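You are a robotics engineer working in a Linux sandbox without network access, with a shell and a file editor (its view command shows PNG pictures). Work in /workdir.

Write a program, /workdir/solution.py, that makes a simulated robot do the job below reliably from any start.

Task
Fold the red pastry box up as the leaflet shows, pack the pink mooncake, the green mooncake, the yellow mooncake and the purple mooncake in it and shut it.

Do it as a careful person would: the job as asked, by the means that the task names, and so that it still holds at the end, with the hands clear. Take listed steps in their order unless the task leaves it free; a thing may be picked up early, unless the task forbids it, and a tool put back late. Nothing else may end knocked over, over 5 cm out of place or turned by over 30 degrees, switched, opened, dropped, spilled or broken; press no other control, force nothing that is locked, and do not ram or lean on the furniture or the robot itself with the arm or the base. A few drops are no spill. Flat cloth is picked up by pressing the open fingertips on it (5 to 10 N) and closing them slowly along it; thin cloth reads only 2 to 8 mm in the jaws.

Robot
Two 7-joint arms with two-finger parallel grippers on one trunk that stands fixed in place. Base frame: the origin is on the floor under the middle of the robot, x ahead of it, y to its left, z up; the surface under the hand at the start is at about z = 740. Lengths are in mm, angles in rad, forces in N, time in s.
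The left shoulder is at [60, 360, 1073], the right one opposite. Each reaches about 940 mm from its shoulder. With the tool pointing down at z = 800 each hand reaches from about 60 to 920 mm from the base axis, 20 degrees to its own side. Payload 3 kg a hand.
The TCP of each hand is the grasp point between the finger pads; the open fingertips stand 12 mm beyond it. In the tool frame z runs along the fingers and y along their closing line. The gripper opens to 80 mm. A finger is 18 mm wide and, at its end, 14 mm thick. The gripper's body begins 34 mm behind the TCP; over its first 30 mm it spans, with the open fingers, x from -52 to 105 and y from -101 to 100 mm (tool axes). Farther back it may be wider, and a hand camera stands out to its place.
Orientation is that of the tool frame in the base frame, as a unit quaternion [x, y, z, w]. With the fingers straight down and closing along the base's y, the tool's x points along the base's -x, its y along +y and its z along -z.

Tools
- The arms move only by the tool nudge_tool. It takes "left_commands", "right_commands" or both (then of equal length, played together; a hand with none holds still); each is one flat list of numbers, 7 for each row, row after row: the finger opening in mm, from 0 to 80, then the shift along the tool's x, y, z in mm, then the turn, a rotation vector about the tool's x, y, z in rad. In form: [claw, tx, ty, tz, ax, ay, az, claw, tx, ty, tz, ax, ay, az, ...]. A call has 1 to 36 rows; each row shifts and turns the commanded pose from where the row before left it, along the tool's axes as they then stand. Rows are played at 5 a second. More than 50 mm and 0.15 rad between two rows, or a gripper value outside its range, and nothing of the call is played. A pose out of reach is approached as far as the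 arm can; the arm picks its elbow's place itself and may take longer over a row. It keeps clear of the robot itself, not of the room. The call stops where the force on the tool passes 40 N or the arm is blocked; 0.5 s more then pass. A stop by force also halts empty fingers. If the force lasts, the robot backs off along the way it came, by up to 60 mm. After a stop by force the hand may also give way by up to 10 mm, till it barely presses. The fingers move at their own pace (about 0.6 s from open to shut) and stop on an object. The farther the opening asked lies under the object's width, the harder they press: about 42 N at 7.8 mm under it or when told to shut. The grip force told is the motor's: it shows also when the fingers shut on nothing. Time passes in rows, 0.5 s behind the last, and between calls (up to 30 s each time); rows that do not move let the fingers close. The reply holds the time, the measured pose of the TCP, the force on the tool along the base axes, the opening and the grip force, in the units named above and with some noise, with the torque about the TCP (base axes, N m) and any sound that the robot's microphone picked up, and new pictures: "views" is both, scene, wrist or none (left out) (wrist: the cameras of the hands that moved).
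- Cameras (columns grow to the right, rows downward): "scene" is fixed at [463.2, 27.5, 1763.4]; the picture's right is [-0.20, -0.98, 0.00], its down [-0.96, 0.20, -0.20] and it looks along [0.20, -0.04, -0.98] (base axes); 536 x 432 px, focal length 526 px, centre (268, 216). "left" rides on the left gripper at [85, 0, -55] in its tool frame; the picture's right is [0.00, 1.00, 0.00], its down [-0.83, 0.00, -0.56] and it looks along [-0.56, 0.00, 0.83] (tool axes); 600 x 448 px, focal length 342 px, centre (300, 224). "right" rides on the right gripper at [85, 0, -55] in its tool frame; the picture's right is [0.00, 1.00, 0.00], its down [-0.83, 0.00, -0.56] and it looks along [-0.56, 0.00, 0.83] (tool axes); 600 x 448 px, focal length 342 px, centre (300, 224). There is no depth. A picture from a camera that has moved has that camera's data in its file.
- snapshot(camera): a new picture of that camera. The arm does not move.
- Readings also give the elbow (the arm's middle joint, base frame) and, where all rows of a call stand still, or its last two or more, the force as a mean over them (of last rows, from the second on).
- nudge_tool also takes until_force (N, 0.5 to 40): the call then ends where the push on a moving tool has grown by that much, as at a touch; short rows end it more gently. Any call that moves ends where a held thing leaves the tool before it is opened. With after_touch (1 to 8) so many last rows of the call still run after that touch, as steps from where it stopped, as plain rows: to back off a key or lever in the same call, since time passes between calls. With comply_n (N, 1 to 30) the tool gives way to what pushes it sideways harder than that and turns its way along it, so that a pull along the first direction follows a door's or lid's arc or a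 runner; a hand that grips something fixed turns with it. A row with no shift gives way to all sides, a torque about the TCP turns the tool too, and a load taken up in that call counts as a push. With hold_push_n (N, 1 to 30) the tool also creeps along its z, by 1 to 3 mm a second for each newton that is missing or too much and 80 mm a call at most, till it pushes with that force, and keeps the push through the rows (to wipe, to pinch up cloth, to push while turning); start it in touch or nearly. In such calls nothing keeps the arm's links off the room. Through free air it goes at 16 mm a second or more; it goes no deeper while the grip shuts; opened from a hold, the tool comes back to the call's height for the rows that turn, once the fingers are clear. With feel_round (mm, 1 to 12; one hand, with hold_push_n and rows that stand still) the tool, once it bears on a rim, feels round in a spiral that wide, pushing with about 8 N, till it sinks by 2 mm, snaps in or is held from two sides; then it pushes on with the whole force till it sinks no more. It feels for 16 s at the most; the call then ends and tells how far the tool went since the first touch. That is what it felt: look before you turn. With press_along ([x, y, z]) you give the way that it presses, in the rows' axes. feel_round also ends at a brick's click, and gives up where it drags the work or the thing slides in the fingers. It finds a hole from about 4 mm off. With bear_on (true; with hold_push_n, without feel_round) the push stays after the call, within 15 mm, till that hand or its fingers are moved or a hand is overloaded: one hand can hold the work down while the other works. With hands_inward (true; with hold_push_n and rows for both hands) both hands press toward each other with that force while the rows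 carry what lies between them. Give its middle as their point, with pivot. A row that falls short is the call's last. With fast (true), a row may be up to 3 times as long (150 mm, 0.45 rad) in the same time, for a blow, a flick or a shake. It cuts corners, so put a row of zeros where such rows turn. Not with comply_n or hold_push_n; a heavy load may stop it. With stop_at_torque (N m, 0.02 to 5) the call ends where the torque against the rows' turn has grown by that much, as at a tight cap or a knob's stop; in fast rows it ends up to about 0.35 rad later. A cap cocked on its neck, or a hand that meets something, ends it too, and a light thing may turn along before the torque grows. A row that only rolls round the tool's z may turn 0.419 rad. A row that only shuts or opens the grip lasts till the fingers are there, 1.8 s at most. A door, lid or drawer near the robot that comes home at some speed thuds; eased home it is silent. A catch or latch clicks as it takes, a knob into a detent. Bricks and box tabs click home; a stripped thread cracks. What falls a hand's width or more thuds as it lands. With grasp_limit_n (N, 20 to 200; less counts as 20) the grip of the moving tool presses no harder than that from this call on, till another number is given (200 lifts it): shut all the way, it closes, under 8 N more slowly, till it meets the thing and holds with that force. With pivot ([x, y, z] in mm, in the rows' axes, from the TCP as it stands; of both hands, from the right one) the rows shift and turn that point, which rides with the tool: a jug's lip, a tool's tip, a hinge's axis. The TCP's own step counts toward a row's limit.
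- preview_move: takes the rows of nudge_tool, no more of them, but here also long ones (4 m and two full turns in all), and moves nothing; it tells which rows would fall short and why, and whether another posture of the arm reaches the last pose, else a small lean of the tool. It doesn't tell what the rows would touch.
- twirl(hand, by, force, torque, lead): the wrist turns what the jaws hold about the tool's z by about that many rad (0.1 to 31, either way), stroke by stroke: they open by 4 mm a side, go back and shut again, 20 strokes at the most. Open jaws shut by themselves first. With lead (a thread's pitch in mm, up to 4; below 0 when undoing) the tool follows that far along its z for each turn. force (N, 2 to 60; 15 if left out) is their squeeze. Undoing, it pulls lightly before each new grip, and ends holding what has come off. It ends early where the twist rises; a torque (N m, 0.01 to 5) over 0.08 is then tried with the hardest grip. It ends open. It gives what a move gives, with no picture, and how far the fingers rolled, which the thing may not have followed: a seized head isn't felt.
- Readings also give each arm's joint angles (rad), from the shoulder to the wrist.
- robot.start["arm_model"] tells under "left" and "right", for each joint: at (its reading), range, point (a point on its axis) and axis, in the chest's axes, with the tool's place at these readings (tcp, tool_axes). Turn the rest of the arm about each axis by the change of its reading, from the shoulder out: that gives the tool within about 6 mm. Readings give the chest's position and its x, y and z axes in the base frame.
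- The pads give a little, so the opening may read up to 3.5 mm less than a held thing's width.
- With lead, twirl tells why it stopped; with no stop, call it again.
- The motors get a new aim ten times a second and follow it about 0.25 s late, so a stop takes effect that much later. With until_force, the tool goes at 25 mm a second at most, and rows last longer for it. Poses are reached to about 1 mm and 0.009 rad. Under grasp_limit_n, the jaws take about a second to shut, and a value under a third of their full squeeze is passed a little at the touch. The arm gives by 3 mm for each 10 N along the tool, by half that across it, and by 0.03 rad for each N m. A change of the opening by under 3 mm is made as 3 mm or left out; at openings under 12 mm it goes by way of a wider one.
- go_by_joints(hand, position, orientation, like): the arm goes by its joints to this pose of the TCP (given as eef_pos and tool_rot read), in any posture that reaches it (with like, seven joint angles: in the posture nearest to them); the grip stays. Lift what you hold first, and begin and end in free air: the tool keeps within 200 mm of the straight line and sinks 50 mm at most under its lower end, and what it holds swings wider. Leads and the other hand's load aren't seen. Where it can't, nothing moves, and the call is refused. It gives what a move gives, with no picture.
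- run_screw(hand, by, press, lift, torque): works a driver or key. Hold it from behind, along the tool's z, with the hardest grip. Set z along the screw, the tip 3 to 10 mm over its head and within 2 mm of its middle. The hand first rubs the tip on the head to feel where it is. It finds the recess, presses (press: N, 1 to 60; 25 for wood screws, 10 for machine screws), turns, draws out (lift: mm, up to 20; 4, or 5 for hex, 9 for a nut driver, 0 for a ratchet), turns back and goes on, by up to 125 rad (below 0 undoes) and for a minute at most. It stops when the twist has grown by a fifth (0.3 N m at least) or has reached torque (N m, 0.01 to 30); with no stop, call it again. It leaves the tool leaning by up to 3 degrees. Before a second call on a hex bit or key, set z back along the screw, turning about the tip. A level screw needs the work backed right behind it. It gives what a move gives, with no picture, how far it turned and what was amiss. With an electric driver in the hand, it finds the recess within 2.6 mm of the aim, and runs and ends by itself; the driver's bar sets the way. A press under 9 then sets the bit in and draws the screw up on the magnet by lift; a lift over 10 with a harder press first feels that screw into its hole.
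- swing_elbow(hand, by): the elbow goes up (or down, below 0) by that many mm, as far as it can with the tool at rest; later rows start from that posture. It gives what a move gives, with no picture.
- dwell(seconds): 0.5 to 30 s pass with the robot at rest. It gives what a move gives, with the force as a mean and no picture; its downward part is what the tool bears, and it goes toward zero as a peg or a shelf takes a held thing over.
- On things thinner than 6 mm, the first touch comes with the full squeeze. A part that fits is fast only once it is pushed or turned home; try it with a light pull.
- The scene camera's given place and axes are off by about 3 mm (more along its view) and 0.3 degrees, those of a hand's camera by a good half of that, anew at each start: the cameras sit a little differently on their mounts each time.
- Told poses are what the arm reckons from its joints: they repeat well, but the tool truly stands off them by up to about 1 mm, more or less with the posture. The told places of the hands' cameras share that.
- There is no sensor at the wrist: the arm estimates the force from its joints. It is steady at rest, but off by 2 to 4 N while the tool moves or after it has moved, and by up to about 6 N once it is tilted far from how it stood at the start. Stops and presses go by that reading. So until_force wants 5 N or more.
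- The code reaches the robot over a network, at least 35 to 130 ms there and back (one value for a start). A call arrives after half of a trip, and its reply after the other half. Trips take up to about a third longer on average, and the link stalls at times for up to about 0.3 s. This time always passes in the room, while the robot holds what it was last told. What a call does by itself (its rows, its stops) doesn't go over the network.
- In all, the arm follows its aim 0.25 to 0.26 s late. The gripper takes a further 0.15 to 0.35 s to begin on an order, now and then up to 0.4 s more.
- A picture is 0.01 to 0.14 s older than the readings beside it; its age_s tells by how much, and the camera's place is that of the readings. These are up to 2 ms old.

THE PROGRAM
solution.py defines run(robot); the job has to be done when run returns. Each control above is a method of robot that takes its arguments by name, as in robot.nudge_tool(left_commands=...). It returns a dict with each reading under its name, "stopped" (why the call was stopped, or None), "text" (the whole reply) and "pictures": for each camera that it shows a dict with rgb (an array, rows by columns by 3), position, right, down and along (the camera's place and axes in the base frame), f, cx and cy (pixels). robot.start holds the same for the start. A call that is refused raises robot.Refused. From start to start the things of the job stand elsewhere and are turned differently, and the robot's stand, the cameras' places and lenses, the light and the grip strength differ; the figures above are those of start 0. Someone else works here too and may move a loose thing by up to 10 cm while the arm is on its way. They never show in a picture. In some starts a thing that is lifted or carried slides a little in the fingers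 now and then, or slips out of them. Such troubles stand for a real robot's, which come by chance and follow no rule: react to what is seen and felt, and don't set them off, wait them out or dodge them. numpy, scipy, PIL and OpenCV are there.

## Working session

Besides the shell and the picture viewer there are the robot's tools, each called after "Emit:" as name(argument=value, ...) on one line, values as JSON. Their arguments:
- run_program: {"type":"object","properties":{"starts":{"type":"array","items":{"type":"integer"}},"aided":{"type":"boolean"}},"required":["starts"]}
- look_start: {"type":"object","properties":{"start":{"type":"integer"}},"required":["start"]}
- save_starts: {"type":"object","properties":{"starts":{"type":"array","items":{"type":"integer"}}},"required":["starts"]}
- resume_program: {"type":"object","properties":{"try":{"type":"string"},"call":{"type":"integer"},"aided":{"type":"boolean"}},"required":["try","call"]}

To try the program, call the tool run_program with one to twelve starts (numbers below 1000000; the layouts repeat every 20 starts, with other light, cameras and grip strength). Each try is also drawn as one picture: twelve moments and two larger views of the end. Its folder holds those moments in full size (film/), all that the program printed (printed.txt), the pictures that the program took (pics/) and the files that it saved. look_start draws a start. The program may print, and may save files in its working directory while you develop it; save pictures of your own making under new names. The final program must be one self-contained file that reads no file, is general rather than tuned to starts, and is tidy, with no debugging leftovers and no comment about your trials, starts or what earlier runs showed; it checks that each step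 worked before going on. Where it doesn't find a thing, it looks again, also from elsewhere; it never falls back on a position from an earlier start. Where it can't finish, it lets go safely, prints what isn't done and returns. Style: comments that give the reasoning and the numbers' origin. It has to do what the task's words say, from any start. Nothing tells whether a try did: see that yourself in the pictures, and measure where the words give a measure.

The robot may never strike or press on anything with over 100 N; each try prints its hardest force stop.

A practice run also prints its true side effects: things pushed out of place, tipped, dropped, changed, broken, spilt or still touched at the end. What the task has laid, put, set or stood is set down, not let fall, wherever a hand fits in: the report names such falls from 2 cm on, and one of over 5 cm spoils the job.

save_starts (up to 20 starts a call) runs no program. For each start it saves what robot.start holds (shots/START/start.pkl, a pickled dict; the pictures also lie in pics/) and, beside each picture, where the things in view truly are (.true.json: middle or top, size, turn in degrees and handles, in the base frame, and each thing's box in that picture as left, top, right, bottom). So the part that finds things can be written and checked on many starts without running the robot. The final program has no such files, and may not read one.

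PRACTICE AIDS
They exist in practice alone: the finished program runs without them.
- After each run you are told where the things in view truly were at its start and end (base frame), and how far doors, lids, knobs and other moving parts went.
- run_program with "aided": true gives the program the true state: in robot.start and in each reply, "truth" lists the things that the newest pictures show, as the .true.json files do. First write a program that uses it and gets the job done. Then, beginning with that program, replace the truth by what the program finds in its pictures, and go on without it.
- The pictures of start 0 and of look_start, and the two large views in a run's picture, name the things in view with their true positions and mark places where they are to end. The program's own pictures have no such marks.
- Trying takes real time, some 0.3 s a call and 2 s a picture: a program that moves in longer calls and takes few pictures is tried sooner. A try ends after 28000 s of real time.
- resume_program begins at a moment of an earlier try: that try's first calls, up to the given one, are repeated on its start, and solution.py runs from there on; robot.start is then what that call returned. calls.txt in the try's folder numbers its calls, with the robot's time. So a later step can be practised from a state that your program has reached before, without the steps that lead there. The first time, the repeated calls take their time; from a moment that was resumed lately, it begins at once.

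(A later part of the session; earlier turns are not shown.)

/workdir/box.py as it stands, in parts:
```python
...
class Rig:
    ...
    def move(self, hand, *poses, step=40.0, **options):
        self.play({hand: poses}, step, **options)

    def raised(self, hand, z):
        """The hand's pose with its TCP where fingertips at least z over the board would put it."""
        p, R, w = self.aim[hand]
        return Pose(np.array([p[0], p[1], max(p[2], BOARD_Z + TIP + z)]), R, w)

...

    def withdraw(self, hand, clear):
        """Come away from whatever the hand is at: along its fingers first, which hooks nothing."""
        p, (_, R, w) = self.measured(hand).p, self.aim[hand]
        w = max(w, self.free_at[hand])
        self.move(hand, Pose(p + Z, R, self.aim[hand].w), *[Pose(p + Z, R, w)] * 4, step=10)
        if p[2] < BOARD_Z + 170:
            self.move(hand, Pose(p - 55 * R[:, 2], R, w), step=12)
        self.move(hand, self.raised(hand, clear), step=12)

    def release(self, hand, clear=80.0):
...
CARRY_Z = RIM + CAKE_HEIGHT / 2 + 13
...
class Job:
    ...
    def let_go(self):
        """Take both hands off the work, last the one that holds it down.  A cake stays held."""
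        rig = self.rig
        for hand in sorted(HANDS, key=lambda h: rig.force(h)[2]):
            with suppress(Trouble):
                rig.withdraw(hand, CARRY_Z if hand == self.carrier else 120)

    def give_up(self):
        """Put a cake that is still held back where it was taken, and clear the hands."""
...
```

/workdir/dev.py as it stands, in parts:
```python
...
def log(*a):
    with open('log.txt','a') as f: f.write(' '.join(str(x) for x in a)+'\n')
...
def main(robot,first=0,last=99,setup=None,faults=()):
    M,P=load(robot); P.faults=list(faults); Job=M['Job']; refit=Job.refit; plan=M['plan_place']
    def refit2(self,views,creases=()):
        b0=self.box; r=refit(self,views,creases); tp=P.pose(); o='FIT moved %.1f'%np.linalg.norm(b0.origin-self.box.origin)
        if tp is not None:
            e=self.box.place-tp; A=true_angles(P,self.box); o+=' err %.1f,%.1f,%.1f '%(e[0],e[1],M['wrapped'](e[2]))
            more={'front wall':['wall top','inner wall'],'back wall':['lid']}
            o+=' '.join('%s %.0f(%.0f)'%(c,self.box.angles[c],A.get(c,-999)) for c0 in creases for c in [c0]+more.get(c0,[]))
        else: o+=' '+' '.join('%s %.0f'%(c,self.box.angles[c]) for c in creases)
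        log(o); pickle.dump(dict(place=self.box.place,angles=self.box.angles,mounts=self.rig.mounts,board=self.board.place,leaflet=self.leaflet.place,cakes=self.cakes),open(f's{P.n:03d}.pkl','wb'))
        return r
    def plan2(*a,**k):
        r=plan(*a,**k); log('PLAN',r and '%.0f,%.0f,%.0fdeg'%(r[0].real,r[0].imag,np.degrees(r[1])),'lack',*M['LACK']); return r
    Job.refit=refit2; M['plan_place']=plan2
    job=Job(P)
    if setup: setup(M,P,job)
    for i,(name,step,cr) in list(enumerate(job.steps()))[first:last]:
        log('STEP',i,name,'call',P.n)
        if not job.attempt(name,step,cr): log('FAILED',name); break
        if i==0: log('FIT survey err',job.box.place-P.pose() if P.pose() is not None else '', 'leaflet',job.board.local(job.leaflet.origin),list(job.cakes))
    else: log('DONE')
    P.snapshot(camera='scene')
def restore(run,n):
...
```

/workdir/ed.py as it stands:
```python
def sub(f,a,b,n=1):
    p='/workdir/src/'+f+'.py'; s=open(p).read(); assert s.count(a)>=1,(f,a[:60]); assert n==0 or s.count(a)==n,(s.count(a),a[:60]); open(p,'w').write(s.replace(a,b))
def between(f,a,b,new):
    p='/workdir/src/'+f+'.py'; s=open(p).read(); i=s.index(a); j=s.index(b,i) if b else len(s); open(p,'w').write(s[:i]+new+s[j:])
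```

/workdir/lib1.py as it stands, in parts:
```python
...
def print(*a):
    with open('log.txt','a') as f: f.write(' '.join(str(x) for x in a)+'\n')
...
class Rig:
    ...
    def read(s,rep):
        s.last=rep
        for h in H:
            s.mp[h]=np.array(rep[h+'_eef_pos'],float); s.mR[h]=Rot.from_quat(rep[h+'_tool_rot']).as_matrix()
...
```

```bash
cd /workdir && cat > ck <<'E'
#!/bin/bash
# cake heights through pick, carry and set-down
for d in runs/$1*; do echo $d; grep -h "PRINT\|DONE\|FAILED\|STOP" $d/log.txt | cut -c1-120
grep "grip_softly<pick\|pick<pack\|travel<pack\|set_down" $d/log.txt | grep "| .*\(pi\|gr\|ye\|pu\)=\|set_down" | sed -E 's/^[0-9]+ ([a-z_]+)<[a-z]+:[0-9]+ t[0-9]+ . e[-0-9,]+ F[-0-9]+,[-0-9]+,([-0-9]+)/\1 F\2/; s/(pi|gr|ye|pu)=-?[0-9]+,-?[0-9]+,/\1/g; s/ \| */ /; s/grip_softly/\nG/; s/set_down/S/;s/travel/T/;s/pick/P/' | tr '\n' ';' | sed 's/;;/\n/g; s/  */ /g'; echo; done
E
chmod +x ck; ./ck 102
```

```text
runs/102_start130
DONE
;G F-1 w44.5/4.1 pi776,t18;P F0 w44.5/4.2 pi830,t18;T F-1 w44.5/3.6 pi830,t18;S F1 w44.5/3.6 pi775,t18;S F2 w44.5/4.0 pi764,t3;S F1 pi763,t0;S F1 
G F0 w45.9/1.6 gr779,t0;P F1 w45.9/1.4 gr832,t0;T F1 w45.9/1.3 gr831,t0;S F0 w45.9/1.6 gr776,t0;S F2 w45.9/1.4 gr766,t0;S F2 gr763,t0;S F2 
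G F-1 w44.4/4.9 ye780,t0;P F0 w44.4/4.1 ye832,t0;T F1 w44.4/4.0 ye833,t0;S F2 w44.4/4.6 ye776,t1;S F2 w44.4/4.0 ye766,t1;S F2 ye763,t0;S F0 
G F-2 w44.4/4.2 pu779,t0;P F-2 w44.4/3.8 pu832,t0;T F-2 w44.4/4.1 pu833,t0;S F-1 w44.4/4.6 pu776,t0;S F-3 w44.4/5.0 pu766,t0;S F-2 pu763,t0;S F0 ;
runs/102_start132
DONE
;G F-1 w46.4/1.2 pi775,t15;P F-1 w46.4/1.3 pi831,t15;T F-1 w46.4/1.4 pi831,t15;S F0 w46.4/1.6 pi775,t15;S F-2 w46.1/0.8 pi764,t3;S F-2 pi763,t0;S F0 
G F0 w44.5/4.9 gr779,t0;P F0 w44.5/4.7 gr832,t0;T F0 w44.5/4.4 gr831,t1;S F-1 w44.5/4.8 gr777,t0;S F0 w44.5/5.1 gr767,t0;S F1 gr763,t0;S F0 
G F-2 w45.1/1.1 ye776,t16;P F0 w45.1/1.3 ye831,t16;T F0 w45.1/0.8 ye830,t17;S F-1 w45.1/0.7 ye775,t16;S F-2 ye764,t1;S F-1 ;S F0 
G F-1 w46.1/1.8 pu780,t0;P F0 w46.1/1.6 pu833,t0;T F0 w46.1/1.4 pu833,t1;S F1 w46.1/1.8 pu777,t0;S F1 w46.1/1.8 pu766,t0;S F2 pu763,t0;S F1 ;
runs/102_start148
453 set_down<pack:1469 t818 l e1,0,0 F0,-2,0 w45.6/1.3 stopped in row 4 (left hand)=the held thing left the tool; the co
DONE
;G F-2 w45.6/1.2 pi779,t0;P F-1 w45.6/2.0 pi831,t0;T F-1 w45.6/1.2 pi832,t0;S F0 w45.6/1.0 pi776,t0;S F0 w45.6/1.0 pi765,t0;S F0 ;S F0 
G F-2 w46.4/1.9 gr779,t0;P F-3 w46.4/1.3 gr832,t0;T F-2 w46.4/1.4 gr832,t1;S F-2 w46.4/1.3 gr777,t0;S F-1 w46.4/1.7 gr766,t0;S F0 gr763,t0;S F-2 
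G F-1 w45.8/2.2 ye776,t17;P F-1 w45.8/1.8 ye831,t17;T F0 w45.8/2.3 ye832,t17;S F0 w45.8/2.0 ye775,t17;S F0 w45.6/1.3 stopped in row 4 (left hand)=the held thing left the tool; the commanded pose is now the measured one STOP stopped in row 4 (left hand): the held thing left the tool; the commanded pose is now the measured o ye764,t3;S F1 ye763,t0;S F-1 
G F-2 w45.9/1.4 pu775,t13;P F-2 w45.9/1.3 pu830,t13;T F-2 w45.9/1.5 pu830,t13;S F-1 w45.9/2.0 pu775,t13;S F0 w45.8/0.9 pu763,t1;S F-1 ;S F-4 ;
runs/102_start211
DONE
;G F-2 w45.8/1.4 pi779,t0;P F-3 w45.8/1.6 pi831,t0;T F0 w45.8/1.1 pi832,t0;S F1 w45.8/2.4 pi776,t0;S F0 w45.8/1.9 pi766,t0;S F1 pi763,t0;S F-1 
G F0 w45.6/4.7 gr777,t18;P F-1 w45.6/4.7 gr832,t18;T F-1 w45.6/4.2 gr831,t17;S F1 w45.6/4.1 gr777,t17;S F0 w45.4/3.8 gr766,t7;S F1 gr763,t0;S F0 
G F-2 w45.6/1.1 ye779,t0;P F-2 w45.6/1.4 ye832,t0;T F-1 w45.6/1.3 ye833,t0;S F0 w45.6/1.0 ye777,t0;S F0 w45.6/1.3 ye767,t0;S F0 ye763,t0;S F-2 
G F0 w46.6/1.0 pu776,t18;P F-1 w46.6/1.1 pu831,t18;T F0 w46.6/1.2 pu830,t19;S F2 w46.6/0.8 pu775,t19;S F2 pu763,t0;S F2 ;S F0 ;
```

```bash
cd /workdir && python3 - <<'E'
from ed import *
sub('f_pack','''                rig.withdraw(hand, CARRY_Z if hand == self.carrier else 120)
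''','''                if hand == self.carrier:
                    rig.move(hand, rig.raised(hand, CARRY_Z), step=12)
                else:
                    rig.withdraw(hand)
''')
sub('c_rig','def withdraw(self, hand, clear):','def withdraw(self, hand):')
sub('c_rig','''        self.move(hand, self.raised(hand, clear), step=12)
''','''        self.move(hand, self.raised(hand, 120), step=12)
''')
s=open('dev.py').read().replace("log('FAILED',name); break","log('FAILED',name); job.give_up(); break"); open('dev.py','w').write(s)
E
./mk; grep -n "withdraw" box.py; grep "STEP" runs/102_start211/log.txt | sed -n '11,16p'
cat > solution.py <<'E'
import sys; sys.path.insert(0,'/workdir')
import dev
def run(robot):
    r=dev.restore('102_start211',CALL)
    def setup(M,P,job):
        r(M,P,job)
        def fail(self,views,creases=()):
            if self.carrier: raise M['Trouble']('forced failure')
            return old(self,views,creases)
        old=M['Job'].refit; M['Job'].refit=fail
    dev.main(robot,12,setup=setup)
E
C=$(grep "STEP 12" runs/102_start211/log.txt | awk '{print $NF}'); sed -i "s/CALL/$C/" solution.py; echo $C
```

```text
712:    def withdraw(self, hand):
1658:                    rig.withdraw(hand)
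STEP 10 placing the box for packing call 295
STEP 11 packing the pink mooncake call 307
STEP 12 packing the green mooncake call 360
STEP 13 packing the yellow mooncake call 409
STEP 14 packing the purple mooncake call 462
STEP 15 checking the mooncakes call 526
360
```

Emit:
resume_program(try="102_start211", call=360, aided=true)

```text
start 211: the program ran to its end; ended at 829 s after 75 calls; force stops 0; side effects: none; picture: runs/103_start211/film.png
truly, at the start (base frame, mm): red pastry box middle [592.0, 276.0, 750.0], turned 179.0 degrees; pink mooncake middle [494.0, 531.0, 760.0], turned -163.0 degrees; red pastry box inside top [592.0, 274.0, 752.0], turned 179.0 degrees; green mooncake middle [595.0, -204.0, 759.0], turned 23.0 degrees; yellow mooncake middle [735.0, 465.0, 760.0], turned -164.0 degrees; purple mooncake middle [749.0, -154.0, 759.0], turned 172.0 degrees; red pastry box right front ear middle [490.0, 385.0, 750.0], turned to -0.0 degrees (shut 90.0, open 0.0); red pastry box right side middle [489.0, 277.0, 750.0], turned to -0.0 degrees (shut 90.0, open 0.0); red pastry box lid flap middle [587.0, -34.0, 750.0], turned to 0.0 degrees (shut 90.0, open 0.0); red pastry box right lid wing middle [496.0, 62.0, 750.0], turned to 0.0 degrees (shut 90.0, open 0.0); red pastry box lid middle [588.0, 64.0, 750.0], turned to 0.0 degrees (shut 90.0, open 0.0); red pastry box front wall middle [593.0, 384.0, 750.0], turned to -0.0 degrees (shut 90.0, open 0.0); red pastry box wall top middle [594.0, 414.0, 750.0], turned to 0.0 degrees (shut 90.0, open 0.0); red pastry box right back ear middle [487.0, 170.0, 750.0], turned to 0.0 degrees (shut 90.0, open 0.0); red pastry box inner wall middle [594.0, 443.0, 750.0], turned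 to 0.0 degrees (shut 90.0, open 0.0); red pastry box left lid wing middle [681.0, 59.0, 750.0], turned to 0.0 degrees (shut 90.0, open 0.0)
truly, at the end (base frame, mm): red pastry box middle [529.0, 201.0, 750.0], turned 179.0 degrees; pink mooncake middle [557.0, 225.0, 763.0], turned 170.0 degrees; red pastry box inside top [529.0, 199.0, 752.0], turned 179.0 degrees; green mooncake middle [594.0, -208.0, 758.0], turned 25.0 degrees; yellow mooncake middle [735.0, 464.0, 760.0], turned -164.0 degrees; purple mooncake middle [753.0, -154.0, 758.0], turned 171.0 degrees; red pastry box lid flap middle [524.0, -94.0, 771.0], turned to 71.5 degrees (shut 90.0, open 0.0); red pastry box right lid wing middle [455.0, -13.0, 771.0], turned to 95.1 degrees (shut 90.0, open 0.0); red pastry box wall top middle [530.0, 279.0, 804.0], turned to 90.3 degrees (shut 90.0, open 0.0); red pastry box lid middle [525.0, -11.0, 751.0], turned to -0.0 degrees (shut 90.0, open 0.0); red pastry box left lid wing middle [595.0, -15.0, 771.0], turned to 95.8 degrees (shut 90.0, open 0.0); red pastry box front wall middle [530.0, 283.0, 777.0], turned to 89.5 degrees (shut 90.0, open 0.0); red pastry box inner wall middle [530.0, 275.0, 777.0], turned to 88.9 degrees (shut 90.0, open 0.0); red pastry box right side middle [452.0, 202.0, 777.0], turned to 90.4 degrees (shut 90.0, open 0.0); red pastry box right back ear middle [480.0, 125.0, 777.0], turned to 93.0 degrees (shut 90.0, open 0.0); red pastry box back wall middle [527.0, 92.0, 751.0], turned to 0.0 degrees (shut 90.0, open 0.0)
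truly, parts that move: red pastry box right front ear turns from 90 (shut) to 0 (open) degrees: -0 at the start, -52.1 to 143.9 on the way, 89.6 at the end; red pastry box right side turns from 90 (shut) to 0 (open) degrees: -0 at the start, -0 to 155.3 on the way, 90.4 at the end; red pastry box lid flap turns from 90 (shut) to 0 (open) degrees: 0 at the start, -0.1 to 127.4 on the way, 71.5 at the end; red pastry box right lid wing turns from 90 (shut) to 0 (open) degrees: 0 at the start, 0 to 162.3 on the way, 95.1 at the end; red pastry box lid turns from 90 (shut) to 0 (open) degrees: 0 at the start, -2.1 to 0.2 on the way, -0 at the end; red pastry box front wall turns from 90 (shut) to 0 (open) degrees: -0 at the start, -1.9 to 90.7 on the way, 89.5 at the end; red pastry box wall top turns from 90 (shut) to 0 (open) degrees: 0 at the start, -0.1 to 97.9 on the way, 90.3 at the end; red pastry box right back ear turns from 90 (shut) to 0 (open) degrees: 0 at the start, -52.5 to 159.9 on the way, 93 at the end
packing the green mooncake: forced failure
packing the green mooncake: forced failure
packing the green mooncake: forced failure
packing the green mooncake: forced failure
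```

```bash
cd /workdir && ./mk && cp box.py solution.py && awk 'length>104 {print FNR": "length}' solution.py; grep -n "open(\|import " solution.py; python3 - <<'E'
import ast,re
s=open('/workdir/solution.py').read(); t=ast.parse(s)
names=[n.name for n in ast.walk(t) if isinstance(n,(ast.FunctionDef,ast.ClassDef))]+[x.id for n in t.body if isinstance(n,ast.Assign) for tg in n.targets for x in ast.walk(tg) if isinstance(x,ast.Name)]
print([n for n in set(names) if len(re.findall(r'\b'+n+r'\b',s))<2])
E
diff final_100.py solution.py
```

```text
10:from collections import namedtuple
11:from contextlib import suppress
12:from functools import partial
13:from itertools import product
15:import cv2
16:import numpy as np
17:from scipy.spatial import cKDTree
18:from scipy.spatial.transform import Rotation
[]
12a13
> from itertools import product
711c712
<     def withdraw(self, hand, clear):
---
>     def withdraw(self, hand):
718c719
<         self.move(hand, self.raised(hand, clear), step=12)
---
>         self.move(hand, self.raised(hand, 120), step=12)
730a732
> DEEP_GRIP = 4.5          # tips this far below a cake's middle can bring it within 3 of the tray's floor
817c819
<     """The pose over the cake's middle that keeps the hand farthest from all else, and its merit.
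---
>     """The pose round the cake that keeps the hand farthest from all else, and its merit.
822a825,827
>     # Tips that reach below the cake's middle keep it even if it slides a little, so they do where
>     # the hand has room.  They stay 4.5 over the board, on which card may lie.
>     deep = np.clip(cake[2] - BOARD_Z - 4.5, 0, DEEP_GRIP)
824c829
<     for turn in range(0, 360, 10):
---
>     for turn, depth in product(range(0, 360, 10), (0, deep)):
826c831
<         pose = Pose(cake + TIP * Z, R, CAKE_OPEN)
---
>         pose = Pose(cake + (TIP - depth) * Z, R, CAKE_OPEN)
832c837,838
<         merit = (min(gaps) - max(abs(twist(hand, pose)) - 150, 0) - abs(twist(hand, pose)) / 100
---
>         merit = (min(gaps) + (depth if min(gaps) > 3 else -depth)
>                  - max(abs(twist(hand, pose)) - 150, 0) - abs(twist(hand, pose)) / 100
843c849,852
< CARRY_Z = RIM + CAKE_HEIGHT / 2 + 9  # fingertips at this height take a cake over the rim
---
> # Fingertips at this height take a cake over the rim, even one that hangs askew and has slid.
> CARRY_Z = RIM + CAKE_HEIGHT / 2 + 13
> # The palm, 46 over the fingertips, is wider than the tray and would meet its rim 2 lower.
> LOWEST_IN_TRAY = 12.5
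1409c1418
<             pose = Pose(cake + TIP * Z, *pose[1:])
---
>             pose = pose._replace(p=pose.p + cake - before)
1420c1429
<         """Find an opening that holds the cake at this pose without denting it, and lift it by 14.
---
>         """Find an opening that holds the cake at this pose without denting it, and lift it by 19.
1434,1435c1443,1444
<                 # By 14 the pads would leave a cake that stays behind, and it couldn't fall far.
<                 rig.move(hand, Pose(pose.p + 14 * Z, pose.R, w), step=3)
---
>                 # By 19 the pads would leave a cake that stays behind, and it couldn't fall far.
>                 rig.move(hand, Pose(pose.p + 19 * Z, pose.R, w), step=3)
1485c1494,1495
<         self.set_down(self.setting(hand, spot, CARD + CAKE_HEIGHT / 2, 54))
---
>         depth = self.cakes[colour][2] + TIP - self.taken_at.p[2]
>         self.set_down(self.setting(hand, spot, max(CARD + CAKE_HEIGHT / 2 - depth, LOWEST_IN_TRAY), 54))
1645c1655,1658
<                 rig.withdraw(hand, CARRY_Z if hand == self.carrier else 120)
---
>                 if hand == self.carrier:
>                     rig.move(hand, rig.raised(hand, CARRY_Z), step=12)
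>                 else:
>                     rig.withdraw(hand)
```

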